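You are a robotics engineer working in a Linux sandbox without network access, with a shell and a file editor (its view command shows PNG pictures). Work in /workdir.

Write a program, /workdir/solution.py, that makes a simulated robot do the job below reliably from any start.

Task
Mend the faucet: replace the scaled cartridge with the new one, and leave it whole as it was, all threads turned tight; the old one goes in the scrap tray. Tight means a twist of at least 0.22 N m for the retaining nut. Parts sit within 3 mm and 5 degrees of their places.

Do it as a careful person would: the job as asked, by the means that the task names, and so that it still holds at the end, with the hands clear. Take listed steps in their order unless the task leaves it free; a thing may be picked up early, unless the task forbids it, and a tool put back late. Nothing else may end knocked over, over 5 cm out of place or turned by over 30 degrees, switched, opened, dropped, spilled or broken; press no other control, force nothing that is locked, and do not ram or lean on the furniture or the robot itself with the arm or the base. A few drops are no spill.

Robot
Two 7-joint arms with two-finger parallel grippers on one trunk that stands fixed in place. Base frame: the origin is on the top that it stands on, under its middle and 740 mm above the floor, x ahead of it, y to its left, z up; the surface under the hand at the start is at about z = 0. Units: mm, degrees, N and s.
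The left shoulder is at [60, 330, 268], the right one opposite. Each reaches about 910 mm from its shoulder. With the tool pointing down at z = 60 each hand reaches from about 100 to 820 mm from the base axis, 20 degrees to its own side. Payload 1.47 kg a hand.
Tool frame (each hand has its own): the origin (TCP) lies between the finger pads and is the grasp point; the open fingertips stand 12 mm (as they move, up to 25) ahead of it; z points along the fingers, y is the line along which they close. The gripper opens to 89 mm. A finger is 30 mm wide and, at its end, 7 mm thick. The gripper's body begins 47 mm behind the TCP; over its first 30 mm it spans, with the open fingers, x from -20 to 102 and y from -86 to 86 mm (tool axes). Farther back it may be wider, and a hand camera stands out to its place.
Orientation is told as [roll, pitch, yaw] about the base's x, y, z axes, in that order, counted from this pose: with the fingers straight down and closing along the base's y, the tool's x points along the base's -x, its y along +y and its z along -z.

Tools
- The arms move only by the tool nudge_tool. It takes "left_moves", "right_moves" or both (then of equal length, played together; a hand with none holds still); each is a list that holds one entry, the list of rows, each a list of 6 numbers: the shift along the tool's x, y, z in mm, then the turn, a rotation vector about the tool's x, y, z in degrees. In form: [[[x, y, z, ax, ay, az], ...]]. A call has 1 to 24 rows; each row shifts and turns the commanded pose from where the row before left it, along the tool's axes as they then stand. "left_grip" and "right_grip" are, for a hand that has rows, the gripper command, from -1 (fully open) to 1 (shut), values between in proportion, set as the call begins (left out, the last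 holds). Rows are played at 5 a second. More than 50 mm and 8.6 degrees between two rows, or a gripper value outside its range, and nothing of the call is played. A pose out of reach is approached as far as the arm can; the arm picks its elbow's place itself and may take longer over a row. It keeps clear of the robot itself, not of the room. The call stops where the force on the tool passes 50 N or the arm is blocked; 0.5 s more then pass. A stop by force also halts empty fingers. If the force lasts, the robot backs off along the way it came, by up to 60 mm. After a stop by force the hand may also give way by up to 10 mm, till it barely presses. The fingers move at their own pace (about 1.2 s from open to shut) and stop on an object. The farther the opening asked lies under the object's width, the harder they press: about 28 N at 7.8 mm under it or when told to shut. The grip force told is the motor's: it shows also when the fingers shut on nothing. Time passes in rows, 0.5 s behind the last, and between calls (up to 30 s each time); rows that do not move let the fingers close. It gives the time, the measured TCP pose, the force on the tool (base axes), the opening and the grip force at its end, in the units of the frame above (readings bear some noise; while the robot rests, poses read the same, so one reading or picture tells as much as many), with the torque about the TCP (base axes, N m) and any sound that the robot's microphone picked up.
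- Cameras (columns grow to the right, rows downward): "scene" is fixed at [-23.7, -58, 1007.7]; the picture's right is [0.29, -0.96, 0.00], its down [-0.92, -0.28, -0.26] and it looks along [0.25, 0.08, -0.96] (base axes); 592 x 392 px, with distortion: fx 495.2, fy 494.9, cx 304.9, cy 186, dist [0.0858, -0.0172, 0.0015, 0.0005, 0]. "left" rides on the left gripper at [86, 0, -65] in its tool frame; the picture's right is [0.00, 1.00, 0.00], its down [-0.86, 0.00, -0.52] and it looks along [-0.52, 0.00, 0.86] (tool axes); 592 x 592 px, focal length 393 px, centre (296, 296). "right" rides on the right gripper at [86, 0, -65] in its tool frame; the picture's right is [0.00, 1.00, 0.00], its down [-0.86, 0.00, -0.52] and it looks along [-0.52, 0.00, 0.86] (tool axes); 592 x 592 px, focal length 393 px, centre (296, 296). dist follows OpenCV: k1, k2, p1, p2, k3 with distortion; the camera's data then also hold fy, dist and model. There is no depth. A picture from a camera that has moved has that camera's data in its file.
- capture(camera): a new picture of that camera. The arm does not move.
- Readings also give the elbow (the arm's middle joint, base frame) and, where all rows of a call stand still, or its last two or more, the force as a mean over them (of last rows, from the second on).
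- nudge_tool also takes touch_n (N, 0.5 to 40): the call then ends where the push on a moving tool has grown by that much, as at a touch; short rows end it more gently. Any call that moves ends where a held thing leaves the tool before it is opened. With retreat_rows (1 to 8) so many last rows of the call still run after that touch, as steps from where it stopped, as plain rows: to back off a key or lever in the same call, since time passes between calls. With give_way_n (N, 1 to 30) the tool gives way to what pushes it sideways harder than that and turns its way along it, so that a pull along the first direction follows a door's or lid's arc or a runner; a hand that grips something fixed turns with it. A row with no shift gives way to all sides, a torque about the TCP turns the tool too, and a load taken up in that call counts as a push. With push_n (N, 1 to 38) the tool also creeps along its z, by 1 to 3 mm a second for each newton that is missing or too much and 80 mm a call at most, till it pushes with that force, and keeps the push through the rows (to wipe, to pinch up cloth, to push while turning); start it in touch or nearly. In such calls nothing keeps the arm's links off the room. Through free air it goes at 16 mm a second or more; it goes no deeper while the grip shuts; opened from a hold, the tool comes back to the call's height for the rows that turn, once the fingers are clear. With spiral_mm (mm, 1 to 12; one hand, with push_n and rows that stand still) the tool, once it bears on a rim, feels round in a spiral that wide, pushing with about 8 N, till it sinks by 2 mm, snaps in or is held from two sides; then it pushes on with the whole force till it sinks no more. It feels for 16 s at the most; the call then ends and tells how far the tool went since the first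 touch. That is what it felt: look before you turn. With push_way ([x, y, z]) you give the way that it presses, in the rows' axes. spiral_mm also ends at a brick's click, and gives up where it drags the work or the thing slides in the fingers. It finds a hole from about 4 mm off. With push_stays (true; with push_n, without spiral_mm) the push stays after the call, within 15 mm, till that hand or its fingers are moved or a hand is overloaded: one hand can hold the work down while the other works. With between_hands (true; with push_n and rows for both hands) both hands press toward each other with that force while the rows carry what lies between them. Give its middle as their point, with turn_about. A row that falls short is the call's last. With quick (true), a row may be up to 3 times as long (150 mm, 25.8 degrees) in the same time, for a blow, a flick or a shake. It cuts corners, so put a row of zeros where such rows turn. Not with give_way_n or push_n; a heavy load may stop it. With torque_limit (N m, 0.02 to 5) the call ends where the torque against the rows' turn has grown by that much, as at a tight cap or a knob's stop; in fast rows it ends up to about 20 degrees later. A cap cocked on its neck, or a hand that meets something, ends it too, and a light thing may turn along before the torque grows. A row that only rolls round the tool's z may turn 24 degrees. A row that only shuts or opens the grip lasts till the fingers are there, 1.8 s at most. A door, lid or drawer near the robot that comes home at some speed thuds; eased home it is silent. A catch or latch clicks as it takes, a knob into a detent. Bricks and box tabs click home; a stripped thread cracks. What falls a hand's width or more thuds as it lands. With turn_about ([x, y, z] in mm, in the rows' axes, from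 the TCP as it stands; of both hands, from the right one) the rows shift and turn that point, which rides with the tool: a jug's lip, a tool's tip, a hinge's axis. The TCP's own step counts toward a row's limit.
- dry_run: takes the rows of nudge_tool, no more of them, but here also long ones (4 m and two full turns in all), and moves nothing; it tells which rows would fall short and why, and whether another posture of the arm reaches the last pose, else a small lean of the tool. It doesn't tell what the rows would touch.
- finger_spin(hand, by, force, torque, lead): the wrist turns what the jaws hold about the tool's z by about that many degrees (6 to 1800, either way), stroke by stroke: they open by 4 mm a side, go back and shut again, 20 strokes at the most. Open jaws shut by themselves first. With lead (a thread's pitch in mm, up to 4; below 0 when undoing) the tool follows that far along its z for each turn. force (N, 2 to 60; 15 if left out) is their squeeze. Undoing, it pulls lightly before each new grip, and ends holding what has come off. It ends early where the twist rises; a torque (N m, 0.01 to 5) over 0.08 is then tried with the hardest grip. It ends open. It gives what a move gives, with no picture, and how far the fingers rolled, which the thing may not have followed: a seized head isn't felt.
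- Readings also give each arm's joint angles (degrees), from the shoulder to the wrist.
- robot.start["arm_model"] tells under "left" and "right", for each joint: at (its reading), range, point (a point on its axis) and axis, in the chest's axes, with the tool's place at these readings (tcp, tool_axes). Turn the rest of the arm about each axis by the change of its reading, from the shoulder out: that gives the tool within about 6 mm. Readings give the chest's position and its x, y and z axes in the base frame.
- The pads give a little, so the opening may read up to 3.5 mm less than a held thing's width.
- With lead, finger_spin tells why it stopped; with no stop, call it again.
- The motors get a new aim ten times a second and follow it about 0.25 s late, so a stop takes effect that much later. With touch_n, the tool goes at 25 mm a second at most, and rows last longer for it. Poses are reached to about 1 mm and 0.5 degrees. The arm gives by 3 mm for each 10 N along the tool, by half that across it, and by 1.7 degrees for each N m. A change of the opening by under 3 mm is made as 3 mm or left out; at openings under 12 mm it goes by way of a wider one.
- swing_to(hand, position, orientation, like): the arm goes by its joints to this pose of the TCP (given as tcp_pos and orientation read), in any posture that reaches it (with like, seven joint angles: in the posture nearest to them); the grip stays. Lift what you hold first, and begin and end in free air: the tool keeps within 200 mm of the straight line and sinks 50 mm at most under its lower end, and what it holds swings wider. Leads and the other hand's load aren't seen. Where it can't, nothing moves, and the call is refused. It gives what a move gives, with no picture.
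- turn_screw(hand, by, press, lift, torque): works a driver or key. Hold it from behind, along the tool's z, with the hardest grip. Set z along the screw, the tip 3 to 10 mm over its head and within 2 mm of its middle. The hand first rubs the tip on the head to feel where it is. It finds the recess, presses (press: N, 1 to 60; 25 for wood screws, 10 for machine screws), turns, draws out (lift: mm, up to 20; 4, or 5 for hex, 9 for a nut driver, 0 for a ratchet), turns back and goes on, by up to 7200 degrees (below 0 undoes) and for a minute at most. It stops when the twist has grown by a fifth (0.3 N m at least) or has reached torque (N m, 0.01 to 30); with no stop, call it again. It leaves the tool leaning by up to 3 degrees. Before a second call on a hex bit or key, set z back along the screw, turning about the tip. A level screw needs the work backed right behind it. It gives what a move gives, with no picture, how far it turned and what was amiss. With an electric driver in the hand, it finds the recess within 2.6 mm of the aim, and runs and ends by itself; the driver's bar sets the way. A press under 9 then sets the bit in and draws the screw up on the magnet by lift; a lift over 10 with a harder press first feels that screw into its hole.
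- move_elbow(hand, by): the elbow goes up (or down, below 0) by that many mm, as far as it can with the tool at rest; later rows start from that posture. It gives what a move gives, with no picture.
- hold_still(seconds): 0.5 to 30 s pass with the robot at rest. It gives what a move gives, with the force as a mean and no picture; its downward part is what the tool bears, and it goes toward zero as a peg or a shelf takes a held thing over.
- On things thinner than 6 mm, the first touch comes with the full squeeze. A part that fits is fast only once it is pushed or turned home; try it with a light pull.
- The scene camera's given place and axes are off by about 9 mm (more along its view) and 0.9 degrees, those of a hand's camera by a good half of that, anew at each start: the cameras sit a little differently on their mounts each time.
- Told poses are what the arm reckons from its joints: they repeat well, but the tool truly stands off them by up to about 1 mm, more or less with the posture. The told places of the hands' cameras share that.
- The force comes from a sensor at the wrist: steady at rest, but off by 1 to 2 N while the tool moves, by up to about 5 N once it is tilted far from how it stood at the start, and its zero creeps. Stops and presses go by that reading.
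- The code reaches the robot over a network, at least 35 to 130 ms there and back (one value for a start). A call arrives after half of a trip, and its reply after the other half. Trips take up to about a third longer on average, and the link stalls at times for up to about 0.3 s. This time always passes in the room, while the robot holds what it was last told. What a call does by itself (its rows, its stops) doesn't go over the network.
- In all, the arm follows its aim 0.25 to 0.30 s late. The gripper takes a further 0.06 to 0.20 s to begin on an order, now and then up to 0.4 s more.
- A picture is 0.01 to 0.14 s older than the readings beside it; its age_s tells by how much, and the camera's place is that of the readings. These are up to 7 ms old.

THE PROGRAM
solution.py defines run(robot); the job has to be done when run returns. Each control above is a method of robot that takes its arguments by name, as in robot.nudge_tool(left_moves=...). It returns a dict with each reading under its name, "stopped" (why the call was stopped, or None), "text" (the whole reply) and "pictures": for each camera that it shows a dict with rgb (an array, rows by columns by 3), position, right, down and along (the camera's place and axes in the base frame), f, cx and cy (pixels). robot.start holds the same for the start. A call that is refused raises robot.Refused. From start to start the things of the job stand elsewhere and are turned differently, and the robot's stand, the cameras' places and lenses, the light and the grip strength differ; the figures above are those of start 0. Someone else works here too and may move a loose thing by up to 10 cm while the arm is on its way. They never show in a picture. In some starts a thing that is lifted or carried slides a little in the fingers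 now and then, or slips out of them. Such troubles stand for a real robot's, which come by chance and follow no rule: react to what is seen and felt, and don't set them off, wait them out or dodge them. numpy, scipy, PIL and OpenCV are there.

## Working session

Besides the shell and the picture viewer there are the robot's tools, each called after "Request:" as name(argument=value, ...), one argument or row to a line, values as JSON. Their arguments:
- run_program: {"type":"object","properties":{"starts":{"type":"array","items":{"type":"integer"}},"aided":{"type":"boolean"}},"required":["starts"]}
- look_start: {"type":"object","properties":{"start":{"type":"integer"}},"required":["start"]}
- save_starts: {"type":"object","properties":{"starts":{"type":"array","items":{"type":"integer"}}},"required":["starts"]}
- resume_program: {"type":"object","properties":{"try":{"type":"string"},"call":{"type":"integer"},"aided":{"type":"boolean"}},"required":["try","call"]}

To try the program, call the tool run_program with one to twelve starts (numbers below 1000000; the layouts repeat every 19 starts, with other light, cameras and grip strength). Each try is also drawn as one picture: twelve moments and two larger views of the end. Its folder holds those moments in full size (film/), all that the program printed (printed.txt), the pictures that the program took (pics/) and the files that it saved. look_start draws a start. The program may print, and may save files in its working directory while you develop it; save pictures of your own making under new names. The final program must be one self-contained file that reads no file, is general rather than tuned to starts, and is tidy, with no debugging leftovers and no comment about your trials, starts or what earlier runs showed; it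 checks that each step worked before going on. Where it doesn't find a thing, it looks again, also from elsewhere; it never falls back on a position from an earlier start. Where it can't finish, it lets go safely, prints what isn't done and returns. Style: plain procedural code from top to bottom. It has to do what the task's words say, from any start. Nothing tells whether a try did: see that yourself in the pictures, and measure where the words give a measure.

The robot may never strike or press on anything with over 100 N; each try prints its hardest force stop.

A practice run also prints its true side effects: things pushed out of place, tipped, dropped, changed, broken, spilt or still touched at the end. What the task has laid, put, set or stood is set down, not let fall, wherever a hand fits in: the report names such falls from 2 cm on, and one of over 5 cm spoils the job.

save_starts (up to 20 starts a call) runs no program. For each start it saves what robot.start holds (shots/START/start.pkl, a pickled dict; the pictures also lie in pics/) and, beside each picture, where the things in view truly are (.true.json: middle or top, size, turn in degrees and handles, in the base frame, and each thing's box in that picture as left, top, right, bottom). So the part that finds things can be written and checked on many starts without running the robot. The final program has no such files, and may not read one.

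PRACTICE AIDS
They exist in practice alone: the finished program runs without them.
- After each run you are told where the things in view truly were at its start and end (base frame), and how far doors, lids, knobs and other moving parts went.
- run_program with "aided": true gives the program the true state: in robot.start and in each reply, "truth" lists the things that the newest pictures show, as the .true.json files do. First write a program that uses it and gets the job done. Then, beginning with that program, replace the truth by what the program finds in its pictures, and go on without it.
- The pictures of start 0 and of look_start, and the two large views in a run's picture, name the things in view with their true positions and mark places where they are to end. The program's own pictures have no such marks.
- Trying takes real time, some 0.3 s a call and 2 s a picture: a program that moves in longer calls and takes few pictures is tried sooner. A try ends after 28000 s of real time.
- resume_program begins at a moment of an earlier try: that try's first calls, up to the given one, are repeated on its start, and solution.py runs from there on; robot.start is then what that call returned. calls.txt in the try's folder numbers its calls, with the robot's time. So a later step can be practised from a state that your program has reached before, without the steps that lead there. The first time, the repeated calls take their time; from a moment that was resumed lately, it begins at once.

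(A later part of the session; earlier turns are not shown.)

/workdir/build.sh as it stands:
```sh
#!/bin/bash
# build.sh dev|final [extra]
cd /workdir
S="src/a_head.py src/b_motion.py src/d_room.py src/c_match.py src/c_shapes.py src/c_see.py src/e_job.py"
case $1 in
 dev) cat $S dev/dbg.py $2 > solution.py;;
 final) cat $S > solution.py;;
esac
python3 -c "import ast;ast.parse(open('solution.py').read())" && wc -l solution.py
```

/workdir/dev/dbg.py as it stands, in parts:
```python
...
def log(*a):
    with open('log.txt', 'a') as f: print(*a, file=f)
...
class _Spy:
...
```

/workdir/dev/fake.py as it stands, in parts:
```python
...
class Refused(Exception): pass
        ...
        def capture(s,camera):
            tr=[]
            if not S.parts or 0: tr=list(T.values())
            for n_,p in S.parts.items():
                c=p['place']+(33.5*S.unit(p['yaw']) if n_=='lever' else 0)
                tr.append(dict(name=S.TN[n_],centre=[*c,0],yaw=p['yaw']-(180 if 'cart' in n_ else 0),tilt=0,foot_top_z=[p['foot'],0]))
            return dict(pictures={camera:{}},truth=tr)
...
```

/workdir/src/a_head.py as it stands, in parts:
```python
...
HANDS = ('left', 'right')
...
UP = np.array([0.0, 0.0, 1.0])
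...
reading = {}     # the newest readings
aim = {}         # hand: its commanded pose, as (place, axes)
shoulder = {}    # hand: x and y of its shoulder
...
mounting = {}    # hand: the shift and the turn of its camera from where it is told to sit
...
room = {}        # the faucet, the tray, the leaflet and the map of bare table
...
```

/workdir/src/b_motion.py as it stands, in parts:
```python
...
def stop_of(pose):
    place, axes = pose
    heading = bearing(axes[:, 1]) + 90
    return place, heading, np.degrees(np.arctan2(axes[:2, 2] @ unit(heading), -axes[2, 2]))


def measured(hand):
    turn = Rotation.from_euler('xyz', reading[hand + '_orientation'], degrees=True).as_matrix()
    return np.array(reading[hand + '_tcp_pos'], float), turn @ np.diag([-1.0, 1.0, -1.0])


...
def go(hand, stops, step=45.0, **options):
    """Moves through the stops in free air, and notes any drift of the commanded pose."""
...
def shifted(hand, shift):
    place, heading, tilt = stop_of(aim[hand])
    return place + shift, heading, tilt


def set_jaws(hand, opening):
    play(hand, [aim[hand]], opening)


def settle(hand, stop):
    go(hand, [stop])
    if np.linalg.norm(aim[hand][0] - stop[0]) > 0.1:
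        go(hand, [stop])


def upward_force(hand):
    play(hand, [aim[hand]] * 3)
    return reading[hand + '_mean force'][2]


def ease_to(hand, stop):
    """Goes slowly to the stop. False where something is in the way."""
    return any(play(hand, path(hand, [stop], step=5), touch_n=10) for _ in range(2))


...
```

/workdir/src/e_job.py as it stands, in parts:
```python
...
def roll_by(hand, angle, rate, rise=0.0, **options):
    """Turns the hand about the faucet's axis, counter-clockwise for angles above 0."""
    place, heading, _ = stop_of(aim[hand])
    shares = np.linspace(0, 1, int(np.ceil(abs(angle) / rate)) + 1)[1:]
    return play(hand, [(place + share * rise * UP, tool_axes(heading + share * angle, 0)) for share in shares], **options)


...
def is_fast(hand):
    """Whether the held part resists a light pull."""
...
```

```bash
cd /workdir; grep -n -E "grasp|lift|unscrew|regrip|is_fast|>>" runs/026_start143/log.txt | sed -n 20,130p | cut -c1-210
```

```text
74:81 t125 unscrew/regrip_nut/roll_by r [284.7, -210.6, 116.0] o [0.0, -0.1, 127.3] F [-0.2, -0.1, -0.2] Tz 0.0 w 46.5 q [20, -35, 8, 167, 7, 47, 75] 
75:82 t126 unscrew/regrip_nut/settle r [284.9, -210.6, 116.1] o [-0.1, -0.2, 127.3] F [-0.1, -0.1, -0.4] Tz 0.0 w 46.5 q [20, -35, 8, 167, 7, 47, 75] 
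76:83 t128 unscrew/regrip_nut/set_jaws r [285.0, -210.5, 116.2] o [-0.1, -0.2, 127.4] F [0.2, 0.4, -0.1] Tz 0.0 w 31.9 q [20, -35, 8, 167, 7, 47, 75] {'grip': 1.0}
77:84 t131 lift/unscrew/roll_by r [284.9, -209.9, 117.2] o [-0.1, 0.3, -52.3] F [1.5, 4.7, -2.7] Tz 0.03 w 31.9 q [54, -39, -30, 166, -23, 51, -81] 
78:85 t132 unscrew/regrip_nut/set_jaws r [284.9, -210.0, 117.1] o [-0.1, 0.4, -52.1] F [-0.2, -0.3, -0.4] Tz 0.0 w 46.5 q [54, -39, -30, 166, -23, 51, -82] {'grip': -0.04}
79:86 t135 unscrew/regrip_nut/roll_by r [285.2, -210.7, 117.8] o [0.1, -0.1, 126.9] F [-0.1, -0.1, -0.6] Tz 0.0 w 46.5 q [19, -35, 9, 167, 7, 48, 75] 
80:87 t136 unscrew/regrip_nut/settle r [285.2, -210.7, 117.8] o [0.1, 0.0, 127.1] F [-0.2, 0.2, -0.7] Tz 0.0 w 46.5 q [19, -35, 9, 167, 7, 48, 75] 
81:88 t137 unscrew/regrip_nut/set_jaws r [285.3, -210.6, 117.8] o [0.1, 0.0, 127.1] F [0.6, 0.2, -0.3] Tz -0.01 w 31.9 q [19, -35, 9, 167, 7, 48, 75] {'grip': 1.0}
82:89 t140 lift/unscrew/roll_by r [284.7, -209.7, 118.8] o [0.0, 0.3, -52.6] F [-0.6, 3.1, 0.0] Tz -0.02 w 31.9 q [54, -39, -29, 166, -23, 51, -81] 
83:90 t141 unscrew/regrip_nut/set_jaws r [285.1, -210.7, 118.5] o [0.0, 0.4, -52.6] F [-0.3, -0.1, -0.6] Tz 0.0 w 46.5 q [54, -39, -29, 166, -23, 51, -82] {'grip': -0.04}
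84:91 t144 unscrew/regrip_nut/roll_by r [284.9, -211.0, 119.0] o [0.0, -0.1, 126.8] F [-0.1, -0.2, -0.2] Tz 0.0 w 46.5 q [19, -36, 10, 167, 8, 48, 75] 
85:92 t144 unscrew/regrip_nut/settle r [285.0, -210.9, 119.0] o [0.0, -0.1, 127.1] F [-0.2, -0.2, -0.4] Tz 0.0 w 46.5 q [19, -36, 9, 167, 7, 48, 74] 
86:93 t145 unscrew/regrip_nut/settle r [285.0, -210.7, 118.1] o [0.1, -0.1, 127.1] F [-0.4, -0.4, -0.4] Tz 0.0 w 46.5 q [19, -35, 10, 167, 7, 48, 74] 
87:94 t146 unscrew/regrip_nut/set_jaws r [285.3, -210.6, 118.2] o [0.0, -0.1, 127.1] F [0.7, -0.1, 0.0] Tz -0.02 w 31.9 q [19, -35, 10, 167, 7, 48, 74] {'grip': 1.0}
88:95 t150 lift/unscrew/roll_by r [284.5, -209.9, 119.0] o [0.0, 0.3, -52.6] F [-1.1, 2.7, 0.0] Tz -0.03 w 31.9 q [53, -39, -28, 166, -22, 51, -82] 
89:96 t151 unscrew/regrip_nut/set_jaws r [285.1, -210.8, 118.9] o [0.0, 0.3, -53.0] F [-0.4, 0.0, -0.8] Tz -0.01 w 46.5 q [53, -39, -28, 166, -22, 51, -82] {'grip': -0.04}
90:97 t153 unscrew/regrip_nut/roll_by r [285.6, -210.7, 119.0] o [0.2, -0.2, 126.8] F [-0.3, -0.1, -0.1] Tz 0.0 w 46.5 q [19, -35, 9, 167, 7, 48, 75] 
91:98 t154 unscrew/regrip_nut/settle r [285.3, -210.8, 118.7] o [0.2, -0.2, 127.1] F [-0.3, -0.3, -0.3] Tz 0.0 w 46.5 q [19, -35, 9, 167, 7, 48, 75] 
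92:99 t156 unscrew/regrip_nut/set_jaws r [285.3, -210.8, 118.7] o [0.3, -0.2, 127.1] F [-0.2, -0.4, -0.1] Tz -0.01 w 31.9 q [19, -35, 9, 167, 7, 48, 75] {'grip': 1.0}
93:100 t159 lift/unscrew/roll_by r [284.6, -209.9, 119.6] o [0.0, 0.0, -52.4] F [-1.5, 3.4, -0.6] Tz -0.03 w 31.9 q [54, -39, -29, 166, -23, 51, -81] 
94:101 t160 unscrew/regrip_nut/set_jaws r [285.3, -210.7, 120.1] o [0.0, 0.0, -52.9] F [-0.6, -0.3, -0.7] Tz -0.02 w 46.5 q [54, -39, -29, 166, -23, 51, -81] {'grip': -0.04}
95:102 t162 unscrew/regrip_nut/roll_by r [285.2, -210.8, 119.3] o [0.2, -0.1, 126.9] F [-0.5, 0.0, -0.6] Tz -0.01 w 46.5 q [18, -35, 10, 167, 8, 48, 74] 
96:103 t163 unscrew/regrip_nut/settle r [285.3, -210.8, 119.4] o [0.2, -0.1, 127.2] F [-0.6, 0.0, -0.4] Tz -0.01 w 46.5 q [18, -35, 10, 167, 8, 48, 74] 
97:104 t164 unscrew/regrip_nut/set_jaws r [285.4, -210.7, 119.4] o [0.2, -0.1, 127.2] F [0.5, 0.2, -0.5] Tz -0.02 w 31.9 q [18, -35, 10, 167, 8, 48, 74] {'grip': 1.0}
98:105 t167 lift/unscrew/roll_by r [284.6, -209.7, 120.4] o [0.0, 0.1, -52.2] F [-2.0, 3.8, -0.5] Tz -0.01 w 31.9 q [54, -39, -29, 166, -23, 52, -81] 
99:106 t169 unscrew/regrip_nut/set_jaws r [285.2, -210.4, 121.3] o [0.0, 0.1, -52.7] F [-0.1, -0.2, -0.7] Tz -0.01 w 46.5 q [54, -40, -29, 166, -23, 52, -81] {'grip': -0.04}
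100:107 t171 unscrew/regrip_nut/roll_by r [284.9, -210.6, 121.5] o [0.2, -0.2, 126.9] F [0.0, -0.3, -0.5] Tz -0.01 w 46.5 q [18, -36, 10, 167, 8, 49, 74] 
101:108 t172 unscrew/regrip_nut/settle r [284.9, -210.6, 121.5] o [0.2, -0.2, 127.2] F [-0.2, -0.1, -0.5] Tz -0.01 w 46.5 q [18, -36, 10, 167, 8, 49, 74] 
102:109 t173 unscrew/regrip_nut/settle r [285.3, -210.5, 119.6] o [0.2, -0.2, 127.2] F [-0.4, -0.2, -0.2] Tz -0.01 w 46.5 q [18, -35, 10, 167, 8, 48, 74] 
103:110 t174 unscrew/regrip_nut/set_jaws r [285.2, -210.5, 119.5] o [0.2, -0.2, 127.2] F [-0.3, -0.1, 0.0] Tz -0.01 w 31.9 q [18, -35, 10, 167, 8, 48, 74] {'grip': 1.0}
104:111 t177 lift/unscrew/roll_by r [285.0, -210.3, 120.3] o [0.0, 0.1, -52.6] F [-1.7, 2.1, -0.7] Tz -0.01 w 31.9 q [53, -39, -28, 166, -22, 51, -82] 
105:112 t178 lift/unscrew/is_fast r [285.5, -211.0, 124.5] o [0.0, 0.0, -52.8] F [-0.5, 0.4, -1.1] Tz -0.01 w 31.9 q [53, -40, -28, 166, -22, 52, -82] 
106:113 t180 unscrew/is_fast/upward_force r [285.4, -211.0, 124.3] o [0.0, 0.0, -52.8] F [-0.6, 0.2, -1.2] Tz -0.02 w 31.9 q [53, -40, -28, 166, -22, 52, -82] 
107:114 t180 lift/unscrew/is_fast r [285.7, -210.4, 122.6] o [0.1, 0.0, -52.8] F [-2.5, 0.7, 3.2] Tz -0.01 w 31.9 q [53, -39, -28, 166, -22, 52, -82] 
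108:115 t182 lift r [285.6, -210.5, 128.7] o [0.0, 0.0, -52.8] F [-0.2, -0.4, -1.4] Tz 0.0 w 31.9 q [53, -40, -27, 165, -22, 53, -82] 
109:116 t183 lift r [284.4, -210.8, 142.8] o [0.0, 0.0, -52.8] F [-0.2, -0.1, -1.5] Tz 0.0 w 11.5 q [54, -43, -27, 164, -22, 57, -81] 
110:   >> stopped in row 3 (right hand): the held thing left the tool; the commanded pose is now the measured one
112:   >> stopped in row 2 (right hand): the held thing left the tool; the commanded pose is now the measured one
117:123 t189 grasp/settle r [285.4, -211.1, 154.3] o [0.0, 0.1, -116.1] F [-0.6, 0.1, -0.5] Tz 0.0 w 49.9 q [39, -41, -11, 163, -9, 57, -28] 
118:124 t192 grasp/ease_to r [285.4, -211.0, 115.6] o [0.0, 0.1, -116.1] F [0.0, -0.1, -0.2] Tz 0.0 w 49.9 q [38, -35, -12, 167, -9, 47, -28] {'touch_n': 10}
119:125 t193 grasp/set_jaws r [284.7, -210.6, 115.5] o [-0.1, 0.1, -116.0] F [-2.1, 1.3, 0.4] Tz 0.0 w 34.7 q [38, -35, -12, 167, -9, 47, -28] {'grip': 1.0}
120:   ## grasp True [('nut', [285.3, -210.6], 334, 80.0, 0)]   cpu 0.0
121:126 t194 unscrew/regrip_nut/set_jaws r [285.8, -210.5, 115.4] o [-0.1, 0.1, -116.0] F [-0.1, -0.1, -0.8] Tz 0.0 w 45.9 q [38, -35, -12, 167, -9, 47, -28] {'grip': -0.04}
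122:127 t196 unscrew/regrip_nut/roll_by r [285.7, -210.4, 115.0] o [0.1, 0.1, 123.6] F [-0.2, 0.0, -0.4] Tz 0.0 w 45.9 q [16, -35, 13, 167, 10, 47, 76] 
123:128 t197 unscrew/regrip_nut/settle r [285.6, -210.4, 115.0] o [0.1, 0.1, 123.9] F [-0.3, -0.2, -0.5] Tz -0.01 w 45.9 q [16, -35, 13, 167, 10, 47, 76] 
124:129 t198 unscrew/regrip_nut/set_jaws r [285.3, -210.6, 114.9] o [0.2, 0.0, 123.9] F [-1.4, -0.8, -0.1] Tz -0.02 w 34.7 q [16, -35, 13, 167, 10, 47, 76] {'grip': 1.0}
125:130 t201 lift/unscrew/roll_by r [285.0, -210.6, 118.2] o [0.0, 0.0, -55.8] F [-5.0, -1.8, 5.9] Tz -0.03 w 31.9 q [51, -38, -26, 166, -20, 50, -80] 
126:131 t203 unscrew/regrip_nut/set_jaws r [285.0, -210.6, 118.1] o [0.0, 0.0, -55.6] F [-0.4, -0.1, -0.3] Tz -0.01 w 46.5 q [51, -38, -26, 166, -20, 50, -80] {'grip': -0.04}
127:132 t205 unscrew/regrip_nut/roll_by r [285.6, -210.5, 116.3] o [0.1, 0.0, 123.8] F [-0.7, 0.0, -0.6] Tz 0.0 w 46.5 q [16, -35, 13, 167, 10, 48, 76] 
128:133 t206 unscrew/regrip_nut/settle r [285.2, -210.6, 116.6] o [0.1, 0.0, 124.1] F [-0.8, -0.1, -0.5] Tz 0.0 w 46.5 q [16, -35, 13, 167, 10, 48, 76] 
129:134 t208 unscrew/regrip_nut/set_jaws r [285.5, -210.7, 118.0] o [0.1, 0.0, 124.1] F [-2.5, -1.7, 3.3] Tz 0.0 w 31.9 q [16, -36, 13, 167, 10, 48, 76] {'grip': 1.0}
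130:135 t211 lift/unscrew/roll_by r [285.5, -210.7, 118.2] o [-0.1, 0.1, -55.7] F [-1.1, -1.3, 0.4] Tz 0.03 w 31.9 q [50, -38, -25, 166, -19, 50, -81] 
131:136 t212 unscrew/regrip_nut/set_jaws r [285.5, -210.7, 118.1] o [-0.1, 0.2, -55.9] F [-0.8, -0.5, -0.4] Tz -0.01 w 46.5 q [50, -38, -25, 166, -19, 50, -81] {'grip': -0.04}
132:137 t214 unscrew/regrip_nut/roll_by r [285.7, -210.7, 117.6] o [0.1, 0.0, 123.8] F [-0.1, 0.0, -0.6] Tz 0.0 w 46.5 q [16, -35, 12, 167, 10, 48, 76] 
133:138 t215 unscrew/regrip_nut/settle r [285.8, -210.5, 118.1] o [0.1, 0.0, 124.0] F [-0.2, -0.1, -0.4] Tz 0.0 w 46.5 q [16, -35, 12, 167, 10, 48, 76] 
134:139 t217 unscrew/regrip_nut/set_jaws r [285.5, -210.7, 118.1] o [0.2, 0.0, 124.0] F [-1.1, -1.3, 0.1] Tz 0.01 w 31.9 q [16, -35, 12, 167, 10, 48, 76] {'grip': 1.0}
135:140 t220 lift/unscrew/roll_by r [285.1, -210.9, 119.1] o [-0.1, 0.1, -55.9] F [-1.0, -0.7, -0.2] Tz 0.04 w 31.9 q [50, -38, -25, 166, -19, 50, -81] 
136:141 t221 unscrew/regrip_nut/set_jaws r [285.1, -210.9, 119.1] o [-0.1, 0.1, -55.9] F [-0.5, 0.1, -0.9] Tz 0.01 w 46.5 q [50, -38, -25, 166, -19, 50, -81] {'grip': -0.04}
137:142 t224 unscrew/regrip_nut/roll_by r [285.2, -211.0, 119.5] o [0.2, 0.0, 123.8] F [-0.4, -0.4, -0.8] Tz 0.0 w 46.5 q [15, -36, 13, 167, 10, 49, 75] 
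138:143 t224 unscrew/regrip_nut/settle r [285.3, -210.9, 119.5] o [0.2, 0.0, 124.1] F [-0.3, -0.2, -0.9] Tz 0.0 w 46.5 q [15, -36, 13, 167, 10, 49, 75] 
139:144 t225 unscrew/regrip_nut/settle r [285.4, -210.7, 118.4] o [0.2, 0.0, 124.2] F [-0.4, -0.2, -0.6] Tz 0.0 w 46.5 q [15, -36, 13, 167, 10, 48, 75] 
140:145 t227 unscrew/regrip_nut/set_jaws r [285.3, -210.7, 118.5] o [0.2, 0.0, 124.2] F [-0.8, -0.4, 0.0] Tz 0.01 w 31.9 q [15, -36, 13, 167, 10, 48, 75] {'grip': 1.0}
141:146 t230 lift/unscrew/roll_by r [285.7, -211.0, 119.2] o [-0.1, 0.0, -55.6] F [-1.0, -0.8, -0.4] Tz 0.02 w 31.9 q [50, -38, -25, 166, -20, 50, -81] 
142:147 t231 unscrew/regrip_nut/set_jaws r [285.6, -211.0, 119.2] o [0.0, 0.1, -56.0] F [0.1, 0.1, -0.5] Tz -0.01 w 46.5 q [50, -38, -25, 166, -20, 50, -80] {'grip': -0.04}
143:148 t234 unscrew/regrip_nut/roll_by r [286.0, -210.4, 119.9] o [0.2, -0.2, 123.8] F [-0.2, -0.1, -0.7] Tz 0.0 w 46.5 q [15, -36, 13, 166, 10, 49, 75] 
144:149 t234 unscrew/regrip_nut/settle r [286.1, -210.4, 119.8] o [0.2, -0.2, 124.1] F [-0.2, 0.0, -0.8] Tz 0.0 w 46.5 q [15, -36, 13, 166, 10, 49, 75] 
145:150 t235 unscrew/regrip_nut/settle r [285.2, -210.9, 118.9] o [0.2, -0.2, 124.1] F [-0.2, 0.1, -0.3] Tz 0.0 w 46.5 q [15, -36, 13, 167, 10, 49, 75] 
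146:151 t237 unscrew/regrip_nut/set_jaws r [285.3, -210.4, 118.9] o [0.2, -0.2, 124.1] F [-0.5, 0.1, 0.3] Tz -0.02 w 31.9 q [15, -36, 13, 167, 10, 49, 75] {'grip': 1.0}
147:152 t240 lift/unscrew/roll_by r [285.6, -211.0, 120.5] o [0.0, 0.0, -55.7] F [2.7, -3.3, -0.4] Tz -0.04 w 31.9 q [51, -38, -26, 166, -20, 51, -80] 
148:153 t241 unscrew/regrip_nut/set_jaws r [285.6, -211.0, 120.4] o [0.0, 0.0, -55.5] F [-0.5, 0.2, -0.4] Tz -0.01 w 46.5 q [51, -38, -26, 166, -20, 51, -81] {'grip': -0.04}
149:154 t244 unscrew/regrip_nut/roll_by r [285.1, -210.6, 120.0] o [0.0, 0.1, 123.7] F [-0.6, 0.3, -0.3] Tz -0.02 w 46.5 q [16, -36, 13, 167, 10, 49, 76] 
150:155 t244 unscrew/regrip_nut/settle r [284.9, -210.6, 119.7] o [0.0, 0.1, 124.0] F [-0.6, 0.1, -0.5] Tz -0.02 w 46.5 q [16, -36, 13, 167, 10, 48, 76] 
151:156 t246 unscrew/regrip_nut/set_jaws r [285.1, -210.5, 119.7] o [-0.1, 0.1, 124.0] F [0.3, 0.8, -0.3] Tz -0.02 w 31.9 q [16, -36, 13, 167, 10, 48, 76] {'grip': 1.0}
152:157 t249 lift/unscrew/roll_by r [285.1, -210.5, 121.5] o [0.1, 0.1, -55.8] F [0.0, 0.0, -0.7] Tz 0.02 w 31.9 q [50, -38, -24, 166, -19, 51, -81] 
153:158 t250 lift/unscrew/is_fast r [285.0, -210.5, 121.6] o [0.1, 0.0, -56.0] F [5.2, 1.7, -11.3] Tz 0.01 w 31.9 q [51, -39, -25, 166, -20, 51, -80] 
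154:159 t251 unscrew/is_fast/upward_force r [285.0, -210.5, 121.6] o [0.1, 0.1, -56.0] F [5.1, 1.9, -11.2] Tz 0.02 w 31.9 q [51, -39, -25, 166, -20, 51, -80] 
155:160 t252 lift/unscrew/is_fast r [285.1, -210.5, 121.5] o [0.1, 0.1, -56.0] F [-0.3, -0.4, -0.6] Tz 0.01 w 31.9 q [51, -39, -25, 166, -20, 51, -80] 
156:161 t253 unscrew/regrip_nut/set_jaws r [285.1, -210.5, 121.5] o [0.1, 0.1, -56.0] F [-0.3, -0.1, -0.7] Tz -0.01 w 46.5 q [51, -39, -25, 166, -20, 51, -80] {'grip': -0.04}
157:162 t256 unscrew/regrip_nut/roll_by r [284.9, -210.7, 121.0] o [-0.1, 0.0, 123.9] F [-0.6, -0.3, -0.5] Tz 0.0 w 46.5 q [16, -36, 13, 167, 10, 49, 76] 
158:163 t257 unscrew/regrip_nut/settle r [284.9, -210.5, 121.0] o [-0.1, 0.0, 123.9] F [-0.7, -0.3, -0.1] Tz 0.0 w 46.5 q [16, -36, 13, 167, 10, 49, 76] 
159:164 t258 unscrew/regrip_nut/set_jaws r [285.1, -210.4, 121.1] o [-0.1, 0.0, 123.9] F [-0.1, 0.5, -0.3] Tz 0.0 w 31.9 q [16, -36, 13, 167, 10, 49, 76] {'grip': 1.0}
160:165 t261 lift/unscrew/roll_by r [285.3, -210.6, 121.4] o [0.1, 0.1, -55.7] F [0.3, -1.2, 0.3] Tz 0.02 w 31.9 q [50, -38, -25, 166, -19, 51, -81] 
161:166 t262 lift/unscrew/is_fast r [285.2, -210.7, 121.5] o [0.2, 0.1, -55.9] F [4.8, 2.3, -10.5] Tz 0.01 w 31.9 q [50, -39, -24, 166, -19, 51, -81] 
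162:167 t264 unscrew/is_fast/upward_force r [285.2, -210.7, 121.5] o [0.2, 0.1, -56.0] F [4.9, 2.0, -10.3] Tz 0.01 w 31.9 q [50, -39, -24, 166, -19, 51, -81] 
163:168 t264 lift/unscrew/is_fast r [285.3, -210.6, 121.4] o [0.1, 0.1, -56.0] F [-0.4, -0.4, -0.1] Tz 0.02 w 31.9 q [50, -38, -24, 166, -19, 51, -81] 
164:169 t266 unscrew/regrip_nut/set_jaws r [285.3, -210.7, 121.4] o [0.1, 0.1, -56.0] F [-0.7, -0.1, -0.2] Tz -0.01 w 46.5 q [50, -38, -24, 166, -19, 51, -81] {'grip': -0.04}
165:170 t268 unscrew/regrip_nut/roll_by r [285.4, -210.7, 121.6] o [0.0, 0.2, 123.8] F [-0.4, -0.3, -0.6] Tz -0.01 w 46.5 q [16, -36, 13, 167, 10, 49, 76] 
166:171 t269 unscrew/regrip_nut/settle r [285.1, -210.9, 121.5] o [0.0, 0.1, 124.1] F [-0.3, 0.0, -0.8] Tz -0.01 w 46.5 q [16, -36, 13, 167, 10, 49, 76] 
167:172 t270 unscrew/regrip_nut/set_jaws r [285.3, -210.8, 121.5] o [0.0, 0.1, 124.1] F [0.3, 0.2, -0.9] Tz -0.01 w 31.9 q [16, -36, 13, 167, 10, 49, 76] {'grip': 1.0}
168:173 t273 lift/unscrew/roll_by r [285.3, -210.8, 121.3] o [0.1, 0.0, -56.0] F [-0.1, 0.0, -0.8] Tz -0.05 w 31.9 q [50, -38, -25, 166, -20, 51, -80] 
169:174 t275 lift/unscrew/is_fast r [285.2, -210.8, 121.3] o [0.1, 0.0, -56.0] F [4.9, 2.7, -11.1] Tz 0.01 w 31.9 q [50, -39, -25, 166, -20, 51, -80] 
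170:175 t276 unscrew/is_fast/upward_force r [285.2, -210.8, 121.3] o [0.2, 0.0, -56.1] F [4.8, 2.6, -11.1] Tz 0.0 w 31.9 q [50, -39, -25, 166, -20, 51, -80] 
171:176 t277 lift/unscrew/is_fast r [285.3, -210.8, 121.3] o [0.1, 0.0, -56.1] F [-0.1, 0.2, -0.7] Tz 0.01 w 31.9 q [50, -38, -25, 166, -20, 51, -80] 
172:177 t278 unscrew/regrip_nut/set_jaws r [285.3, -210.8, 121.2] o [0.1, 0.0, -56.1] F [-0.6, 0.1, -0.8] Tz -0.01 w 46.5 q [50, -38, -25, 166, -20, 51, -80] {'grip': -0.04}
173:178 t280 unscrew/regrip_nut/roll_by r [284.8, -211.1, 120.7] o [0.2, 0.0, 123.6] F [-0.9, -0.3, -0.2] Tz -0.01 w 46.5 q [15, -36, 14, 167, 11, 49, 75] 
174:179 t281 unscrew/regrip_nut/settle r [284.7, -211.1, 120.5] o [0.2, 0.0, 123.9] F [-0.8, -0.2, -0.1] Tz -0.01 w 46.5 q [15, -36, 14, 167, 11, 49, 75] 
175:180 t283 unscrew/regrip_nut/set_jaws r [285.1, -210.8, 121.3] o [0.0, 0.0, 123.9] F [-0.6, -0.3, 0.0] Tz -0.01 w 31.9 q [15, -36, 14, 167, 11, 49, 75] {'grip': 1.0}
176:181 t286 lift/unscrew/roll_by r [285.0, -210.6, 121.3] o [0.1, 0.1, -55.9] F [-0.2, -0.7, 0.0] Tz 0.03 w 31.9 q [50, -39, -25, 166, -20, 51, -80] 
177:182 t287 lift/unscrew/is_fast r [284.9, -210.6, 121.3] o [0.2, 0.1, -56.1] F [4.8, 2.3, -10.8] Tz 0.01 w 31.9 q [50, -39, -25, 166, -20, 51, -80] 
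178:183 t288 unscrew/is_fast/upward_force r [284.9, -210.6, 121.3] o [0.2, 0.1, -56.1] F [4.7, 2.1, -11.0] Tz 0.0 w 31.9 q [50, -39, -25, 166, -20, 51, -80] 
179:184 t289 lift/unscrew/is_fast r [284.9, -210.6, 121.3] o [0.2, 0.1, -56.1] F [-0.3, -0.1, -0.8] Tz 0.01 w 31.9 q [50, -39, -25, 166, -20, 51, -80] 
180:185 t290 unscrew/regrip_nut/set_jaws r [284.9, -210.6, 121.3] o [0.2, 0.1, -56.1] F [-0.7, -0.3, -0.8] Tz -0.01 w 46.5 q [50, -39, -25, 166, -20, 51, -80] {'grip': -0.04}
181:186 t292 unscrew/regrip_nut/roll_by r [284.9, -211.2, 120.9] o [0.0, -0.1, 123.6] F [-0.4, -0.4, -1.1] Tz -0.01 w 46.5 q [15, -36, 13, 167, 11, 49, 75] 
182:187 t293 unscrew/regrip_nut/settle r [284.9, -211.2, 120.9] o [0.0, -0.1, 123.9] F [-0.4, -0.1, -0.7] Tz -0.01 w 46.5 q [15, -36, 13, 167, 11, 49, 75] 
183:188 t295 unscrew/regrip_nut/set_jaws r [285.2, -210.9, 121.0] o [-0.1, -0.1, 123.9] F [-0.4, -0.2, -0.5] Tz -0.01 w 31.9 q [15, -36, 13, 167, 11, 49, 75] {'grip': 1.0}
184:189 t298 lift/unscrew/roll_by r [285.3, -210.9, 121.2] o [0.2, 0.1, -56.1] F [-0.7, -0.2, 0.3] Tz -0.03 w 31.9 q [50, -39, -25, 166, -20, 51, -80] 
185:190 t299 lift/unscrew/is_fast r [285.2, -211.0, 121.2] o [0.2, 0.1, -56.1] F [4.9, 2.5, -11.1] Tz 0.0 w 31.9 q [50, -39, -25, 166, -20, 51, -80] 
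186:191 t300 unscrew/is_fast/upward_force r [285.2, -210.9, 121.2] o [0.2, 0.1, -56.1] F [4.8, 2.5, -10.9] Tz -0.01 w 31.9 q [50, -39, -25, 166, -20, 51, -80] 
187:192 t301 lift/unscrew/is_fast r [285.2, -210.9, 121.2] o [0.2, 0.1, -56.1] F [-0.3, 0.3, -0.7] Tz 0.0 w 31.9 q [50, -39, -25, 166, -20, 51, -80] 
188:193 t302 unscrew/regrip_nut/set_jaws r [285.2, -210.9, 121.2] o [0.2, 0.1, -56.1] F [-0.8, 0.1, -0.5] Tz -0.01 w 46.5 q [50, -39, -25, 166, -20, 51, -80] {'grip': -0.04}
189:194 t305 unscrew/regrip_nut/roll_by r [284.9, -211.1, 120.6] o [0.1, 0.0, 123.6] F [-0.9, -0.5, -0.8] Tz -0.02 w 46.5 q [15, -36, 13, 167, 10, 49, 76] 
```

```bash
cd /workdir; sed -n 108,117p runs/026_start143/log.txt | cut -c1-420; grep -E "snap|## sight" runs/026_start143/log.txt | tail -5 | cut -c1-400; ls runs/026_start143 runs/026_start143/film; tail -12 runs/026_start143/log.txt | cut -c1-200
```

```text
115 t182 lift r [285.6, -210.5, 128.7] o [0.0, 0.0, -52.8] F [-0.2, -0.4, -1.4] Tz 0.0 w 31.9 q [53, -40, -27, 165, -22, 53, -82] 
116 t183 lift r [284.4, -210.8, 142.8] o [0.0, 0.0, -52.8] F [-0.2, -0.1, -1.5] Tz 0.0 w 11.5 q [54, -43, -27, 164, -22, 57, -81] 
   >> stopped in row 3 (right hand): the held thing left the tool; the commanded pose is now the measured one
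117 t184  r [283.7, -210.9, 202.7] o [0.3, -0.1, -52.8] F [-0.4, 0.2, 0.1] Tz 0.0 w 0.0 q [54, -48, -23, 157, -18, 69, -81] 
   >> stopped in row 2 (right hand): the held thing left the tool; the commanded pose is now the measured one
118 t185  r [284.0, -210.6, 202.6] o [0.2, -0.1, -52.8] F [-0.5, -0.5, -0.6] Tz 0.0 w 0.0 q [55, -48, -23, 157, -18, 69, -81] 
121 t188 hover_over/travel r [285.6, -210.5, 166.2] o [0.0, 0.0, -113.1] F [-0.3, 0.1, -0.3] Tz 0.01 w 49.9 q [39, -42, -11, 162, -9, 59, -31] {'grip': -0.13}
122    snap 12 sight [('cartridge', [235.0, -342.0], 0.0, -104.0, 0), ('retaining nut', [285.0, -210.0], 84.0, -30.0, 0), ('dome cover', [480.0, -284.0], 0.0, -40.0, 0), ('faucet lever', [195.0, -79.0], 0.0, 19.0, 0), ('scaled cartridge', [284.0, -210.0], 46.0, -31.0, 0)]
   ## sight True [('nut', [285.3, -210.6], 334, 80.0, 0)]   cpu 0.1
123 t189 grasp/settle r [285.4, -211.1, 154.3] o [0.0, 0.1, -116.1] F [-0.6, 0.1, -0.5] Tz 0.0 w 49.9 q [39, -41, -11, 163, -9, 57, -28] 
   ## sight True [('dome', [285.3, -210.6], 336, 88.0, 0)]   cpu 0.0
76    snap 11 sight [('cartridge', [235.0, -342.0], 0.0, -104.0, 0), ('retaining nut', [285.0, -210.0], 80.0, -25.0, 0), ('dome cover', [480.0, -284.0], 0.0, -40.0, 0), ('faucet lever', [195.0, -79.0], 0.0, 19.0, 0), ('scaled cartridge', [284.0, -209.0], 46.0, -25.0, 0)]
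   ## sight True [('nut', [285.3, -210.6], 337, 80.0, 0)]   cpu 0.2
122    snap 12 sight [('cartridge', [235.0, -342.0], 0.0, -104.0, 0), ('retaining nut', [285.0, -210.0], 84.0, -30.0, 0), ('dome cover', [480.0, -284.0], 0.0, -40.0, 0), ('faucet lever', [195.0, -79.0], 0.0, 19.0, 0), ('scaled cartridge', [284.0, -210.0], 46.0, -31.0, 0)]
   ## sight True [('nut', [285.3, -210.6], 334, 80.0, 0)]   cpu 0.1
runs/026_start143:
calls.txt
film
film.png
log.txt
p01_overview.pkl
p02_overview.pkl
p03_overview.pkl
p04_overview.pkl
p05_overview.pkl
p06_overview.pkl
p07_centre_on_faucet.pkl
p08_centre_on_faucet.pkl
p09_centre_on_faucet.pkl
p10_centre_on_faucet.pkl
p11_sight.pkl
p12_sight.pkl
pics
printed.txt
solution.py

runs/026_start143/film:
00_0s.png
01_24s.png
02_46s.png
03_72s.png
04_92s.png
05_118s.png
06_140s.png
07_177s.png
08_214s.png
09_268s.png
10_315s.png
11_388s.png
235 t367 unscrew/regrip_nut/settle r [284.6, -210.7, 120.3] o [-0.2, 0.0, 124.2] F [-0.9, -0.3, -0.4] Tz 0.0 w 46.5 q [16, -37, 13, 167, 10, 49, 75] 
236 t369 unscrew/regrip_nut/set_jaws r [285.0, -210.5, 120.4] o [-0.3, 0.0, 124.2] F [-0.9, -0.5, -0.6] Tz 0.01 w 31.9 q [16, -36, 13, 167, 10, 49, 75] {'grip': 1.0}
237 t372 lift/unscrew/roll_by r [285.1, -210.6, 120.3] o [0.2, 0.2, -55.8] F [-0.4, 0.3, -0.7] Tz 0.03 w 31.9 q [49, -38, -24, 166, -19, 50, -81] 
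238 t373 lift/unscrew/is_fast r [285.1, -210.6, 120.3] o [0.2, 0.2, -56.0] F [4.5, 2.4, -11.1] Tz 0.02 w 31.9 q [49, -38, -24, 167, -19, 50, -81] 
239 t374 unscrew/is_fast/upward_force r [285.1, -210.6, 120.3] o [0.3, 0.2, -56.1] F [4.6, 2.7, -11.1] Tz 0.02 w 31.9 q [49, -38, -24, 167, -19, 50, -81] 
240 t375 lift/unscrew/is_fast r [285.1, -210.6, 120.3] o [0.2, 0.2, -56.1] F [-0.6, 0.0, -0.6] Tz 0.02 w 31.9 q [49, -38, -24, 166, -19, 50, -81] 
241 t377 let_go_safely/bear_down r [285.2, -210.5, 120.3] o [0.2, 0.2, -56.1] F [-3.3, -1.6, 4.9] Tz 0.01 w 31.9 q [49, -38, -24, 166, -19, 50, -81] {'push_n': 5}
242 t379 let_go_safely/release/set_jaws r [285.1, -210.6, 120.2] o [0.2, 0.2, -56.1] F [-0.8, -0.1, -0.6] Tz -0.01 w 50.5 q [49, -38, -24, 166, -19, 50, -81] {'grip': -0.13}
243 t380 let_go_safely/release r [284.9, -210.8, 169.1] o [0.2, 0.2, -56.1] F [-0.3, 0.0, -0.3] Tz 0.0 w 50.5 q [50, -44, -21, 161, -17, 61, -81] 
245 t383 let_go_safely/retire/travel r [259.3, -110.2, 450.3] o [0.3, 0.0, -72.3] F [-0.8, 0.0, -0.7] Tz -0.02 w 50.5 q [54, -29, -3, 107, -2, 102, -57] 
246 t386 let_go_safely/retire r [293.9, -442.8, 600.8] o [0.2, -0.1, -145.9] F [-0.7, 0.0, -0.8] Tz -0.01 w 50.5 q [29, -19, -30, 63, -13, 132, -43] 
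247 t388 let_go_safely/retire r [293.6, -443.1, 600.1] o [0.2, 0.0, -145.8] F [-0.8, 0.2, -0.2] Tz 0.0 w 50.5 q [-23, -15, -1, 64, 0, 130, -59] 
```

View /workdir/runs/026_start143/film.png

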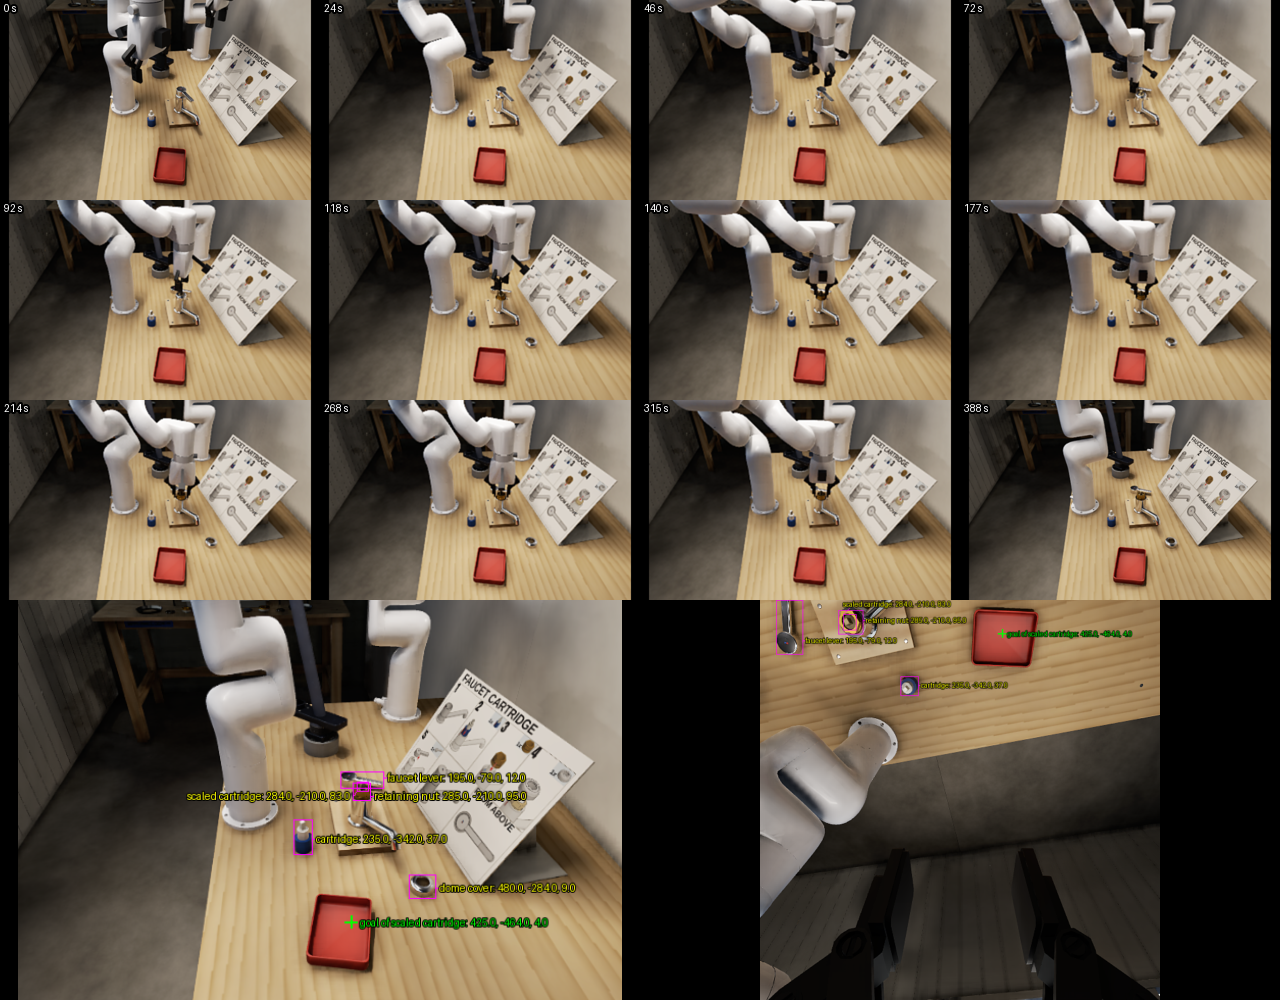

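```bash
cd /workdir; sed -n 115,126p runs/026_start143/calls.txt; cat > dev/x1.py <<'EOF'

def run(r):
    global robot
    robot = _Spy(r); reading.update(r.start)
    for hand in HANDS:
        aim[hand] = measured(hand); mounting[hand] = np.zeros(6)
    shoulder.update(left=np.array([60., 330]), right=np.array([60., -330]))
    h = 'right'; room['faucet'] = np.array([285.3, -210.6]), 335
    def snap(): 
        t = robot.r.capture(camera=h)['truth']; log('TRUTH', [(o['name'], o['centre'], o['foot_top_z'], o['yaw'], o['tilt']) for o in t if 'nut' in o['name'] or 'scaled' in o['name']])
    _, heading, _ = stop_of(aim[h])
    settle(h, (np.array([285.3, -210.6, 140]), heading - 7, 0))
    ease_to(h, (np.array([285.3, -210.6, 120]), heading - 7, 0))
    set_jaws(h, 0); snap()
    log('FAST', is_fast(h))
    for k in range(3):
        go(h, [shifted(h, 2 * UP)]); 
        roll_by(h, 30, 10); log('F', upward_force(h)); snap()
EOF
./build.sh dev dev/x1.py
```

```text
115 181.6 s nudge_tool
116 182.9 s nudge_tool
117 183.8 s nudge_tool
118 184.6 s nudge_tool
119 184.7 s dry_run
120 184.8 s dry_run
121 188.4 s nudge_tool
122 188.5 s capture
123 189.4 s nudge_tool
124 191.8 s nudge_tool
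125 193.2 s nudge_tool
126 194.2 s nudge_tool
1300 solution.py
```

Request:
resume_program(
  try="026_start143",
  call=122,
  aided=true,
)

```text
start 143: the program ran to its end; ended at 207 s after 20 calls; force stops 0; side effects: faucet nut is still touched; picture: runs/027_start143/film.png
truly, at the start (base frame, mm): cartridge middle [235.0, -342.0, 37.0], turned -104.0 degrees; dome cover middle [285.0, -210.0, 97.0], turned -25.0 degrees; faucet lever middle [315.0, -224.0, 119.0], turned -25.0 degrees; faucet scrap top [425.0, -464.0, 4.0], turned -58.0 degrees; leaflet middle [454.0, -28.0, 133.0], turned -37.0 degrees; scrap tray middle [425.0, -464.0, 13.0], turned -58.0 degrees
truly, at the end (base frame, mm): cartridge middle [235.0, -342.0, 37.0], turned -104.0 degrees; retaining nut middle [286.0, -210.0, 101.0], turned 41.0 degrees; dome cover middle [480.0, -284.0, 9.0], turned -40.0 degrees; faucet lever middle [195.0, -79.0, 12.0], turned 19.0 degrees; scaled cartridge middle [284.0, -210.0, 83.0], turned -31.0 degrees; faucet scrap top [425.0, -464.0, 4.0], turned -58.0 degrees; leaflet middle [454.0, -28.0, 133.0], turned -37.0 degrees; scrap tray middle [425.0, -464.0, 13.0], turned -58.0 degrees
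```

```bash
cd /workdir; cut -c1-220 runs/027_start143/log.txt | grep -v snap; sed -n 108,125p runs/026_start143/log.txt >/dev/null; grep -h -E "is_fast" runs/026_start13[478]/log.txt | cut -c1-150
```

```text
1 t189 settle r [284.9, -211.0, 138.8] o [0.0, 0.0, -120.0] F [-0.8, -0.1, -0.8] Tz -0.01 w 49.9 q [38, -39, -11, 165, -8, 53, -25] 
2 t190 settle r [285.9, -210.5, 140.2] o [0.0, 0.1, -119.9] F [-0.5, -0.1, -0.7] Tz 0.0 w 49.9 q [38, -39, -11, 165, -8, 53, -25] 
3 t192 ease_to r [285.5, -210.5, 120.3] o [0.0, 0.1, -119.9] F [-0.3, -0.2, -0.4] Tz 0.0 w 49.9 q [38, -36, -11, 167, -9, 48, -25] {'touch_n': 10}
4 t193 set_jaws r [284.9, -210.0, 120.1] o [-0.1, 0.1, -119.9] F [-2.3, 1.9, 0.2] Tz 0.01 w 31.9 q [38, -36, -11, 167, -8, 48, -25] {'grip': 1.0}
TRUTH [('retaining nut', [285.0, -210.0, 95.0], [84.0, 106.0], -30.0, 0), ('scaled cartridge', [284.0, -210.0, 83.0], [46.0, 120.0], -31.0, 0)]
5 t195 is_fast r [284.9, -210.0, 120.1] o [0.0, 0.1, -119.9] F [2.7, 5.8, -11.0] Tz 0.0 w 31.9 q [38, -36, -11, 167, -8, 48, -25] 
6 t196 is_fast/upward_force r [284.9, -210.0, 120.1] o [0.0, 0.1, -119.9] F [2.6, 5.8, -10.7] Tz 0.0 w 31.9 q [38, -36, -11, 167, -8, 48, -25] 
7 t197 is_fast r [284.9, -210.0, 120.1] o [0.0, 0.1, -119.9] F [-0.4, 0.0, -0.5] Tz 0.01 w 31.9 q [38, -36, -11, 167, -8, 48, -25] 
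FAST True
8 t197  r [284.9, -210.0, 120.1] o [-0.1, 0.1, -119.9] F [0.1, 4.4, -5.3] Tz -0.01 w 31.9 q [38, -36, -11, 167, -8, 48, -25] 
9 t199 roll_by r [285.1, -210.0, 122.1] o [0.1, -0.3, -90.3] F [-1.9, -0.9, -0.7] Tz 0.0 w 36.3 q [44, -37, -18, 166, -14, 50, -50] 
10 t200 upward_force r [285.1, -210.0, 122.1] o [0.0, -0.3, -90.2] F [-1.6, -0.4, -0.5] Tz 0.0 w 36.3 q [44, -37, -18, 166, -14, 50, -50] 
F -0.55
TRUTH [('retaining nut', [285.0, -210.0, 97.0], [86.0, 108.0], -19.0, 0), ('scaled cartridge', [284.0, -210.0, 83.0], [46.0, 120.0], -31.0, 0)]
11 t201  r [286.0, -210.6, 123.9] o [0.1, -0.2, -90.2] F [-0.7, -0.1, -1.2] Tz -0.01 w 36.3 q [44, -37, -18, 166, -14, 50, -50] 
12 t202 roll_by r [285.6, -210.4, 123.4] o [0.0, 0.0, -59.9] F [-0.3, -0.2, -0.9] Tz -0.01 w 36.3 q [50, -38, -24, 166, -19, 51, -77] 
13 t203 upward_force r [285.7, -210.4, 123.2] o [0.0, 0.0, -60.1] F [-0.3, -0.6, -1.1] Tz -0.01 w 36.3 q [50, -38, -24, 166, -19, 51, -77] 
F -1.1
TRUTH [('retaining nut', [286.0, -210.0, 98.0], [87.0, 109.0], 11.0, 0), ('scaled cartridge', [284.0, -210.0, 83.0], [46.0, 120.0], -31.0, 0)]
14 t204  r [285.6, -210.5, 126.2] o [0.0, 0.0, -60.1] F [-0.4, -0.2, -1.1] Tz -0.01 w 36.3 q [50, -39, -24, 166, -19, 52, -77] 
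15 t205 roll_by r [285.5, -210.4, 126.4] o [0.1, 0.0, -29.9] F [-0.7, -0.1, -1.3] Tz 0.0 w 36.3 q [55, -41, -30, 165, -24, 53, -103] 
16 t207 upward_force r [285.4, -210.6, 126.3] o [0.0, 0.0, -30.1] F [-0.7, -0.2, -1.4] Tz 0.0 w 36.3 q [55, -41, -30, 165, -24, 53, -103] 
F -1.45
TRUTH [('retaining nut', [285.0, -210.0, 101.0], [90.0, 112.0], 41.0, 0), ('scaled cartridge', [284.0, -210.0, 83.0], [46.0, 120.0], -31.0, 0)]
108 t181 lift/unscrew/is_fast l [203.2, 99.7, 124.6] o [-0.1, -0.2, -159.7] F [-3.6, -0.9, -0.4] Tz 0.02 w 32.0 q [27, -36, 33, 163, 24, 51, 59] 
109 t182 unscrew/is_fast/upward_force l [203.2, 99.7, 124.5] o [-0.1, -0.2, -159.7] F [-3.4, -0.9, -0.6] Tz 0.02 w 32.0 q [27, -36, 33, 163, 24, 51, 5
110 t183 lift/unscrew/is_fast l [202.9, 99.5, 123.5] o [0.0, 0.0, -159.7] F [-5.1, 0.2, 5.3] Tz 0.03 w 32.0 q [27, -36, 33, 163, 24, 51, 59] 
112 t183 lift/unscrew/is_fast r [251.6, -149.4, 120.6] o [-0.1, 0.4, -42.3] F [-1.9, 9.1, -12.1] Tz -0.02 w 32.0 q [49, -33, -7, 165, -4, 47, -90] 
113 t184 unscrew/is_fast/upward_force r [251.6, -149.4, 120.6] o [-0.1, 0.4, -42.3] F [-1.8, 9.0, -12.1] Tz -0.01 w 32.0 q [49, -33, -7, 165, -4, 47, 
114 t185 lift/unscrew/is_fast r [251.7, -149.3, 120.6] o [-0.1, 0.4, -42.3] F [-5.6, 5.0, -1.9] Tz -0.04 w 32.0 q [49, -33, -7, 165, -4, 47, -90] 
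120 t196 lift/unscrew/is_fast r [253.2, -150.9, 124.8] o [0.0, 0.3, -42.8] F [-0.1, -0.2, -1.1] Tz 0.0 w 32.0 q [49, -34, -7, 165, -5, 48, -90] 
121 t197 unscrew/is_fast/upward_force r [253.2, -150.8, 125.0] o [0.0, 0.3, -43.0] F [-0.1, -0.3, -1.0] Tz 0.0 w 32.0 q [49, -34, -7, 165, -5, 48, -90
122 t198 lift/unscrew/is_fast r [253.2, -149.8, 123.4] o [0.1, 0.3, -43.0] F [-4.5, -0.8, 5.0] Tz -0.01 w 32.0 q [49, -33, -7, 165, -4, 48, -90] 
107 t180 lift/unscrew/is_fast l [202.7, 98.4, 126.3] o [0.1, 0.0, -159.0] F [0.1, 0.2, -1.2] Tz 0.0 w 31.8 q [5, -50, 54, 160, 44, 63, 43] 
108 t181 unscrew/is_fast/upward_force l [202.7, 98.8, 126.0] o [0.0, 0.0, -159.0] F [-0.1, 0.2, -1.2] Tz 0.0 w 31.8 q [5, -50, 54, 160, 44, 63, 43] 
109 t182 lift/unscrew/is_fast l [202.9, 99.0, 122.9] o [0.0, 0.0, -159.0] F [-0.1, 1.8, 2.0] Tz -0.01 w 31.8 q [5, -50, 54, 161, 45, 62, 43] 
```

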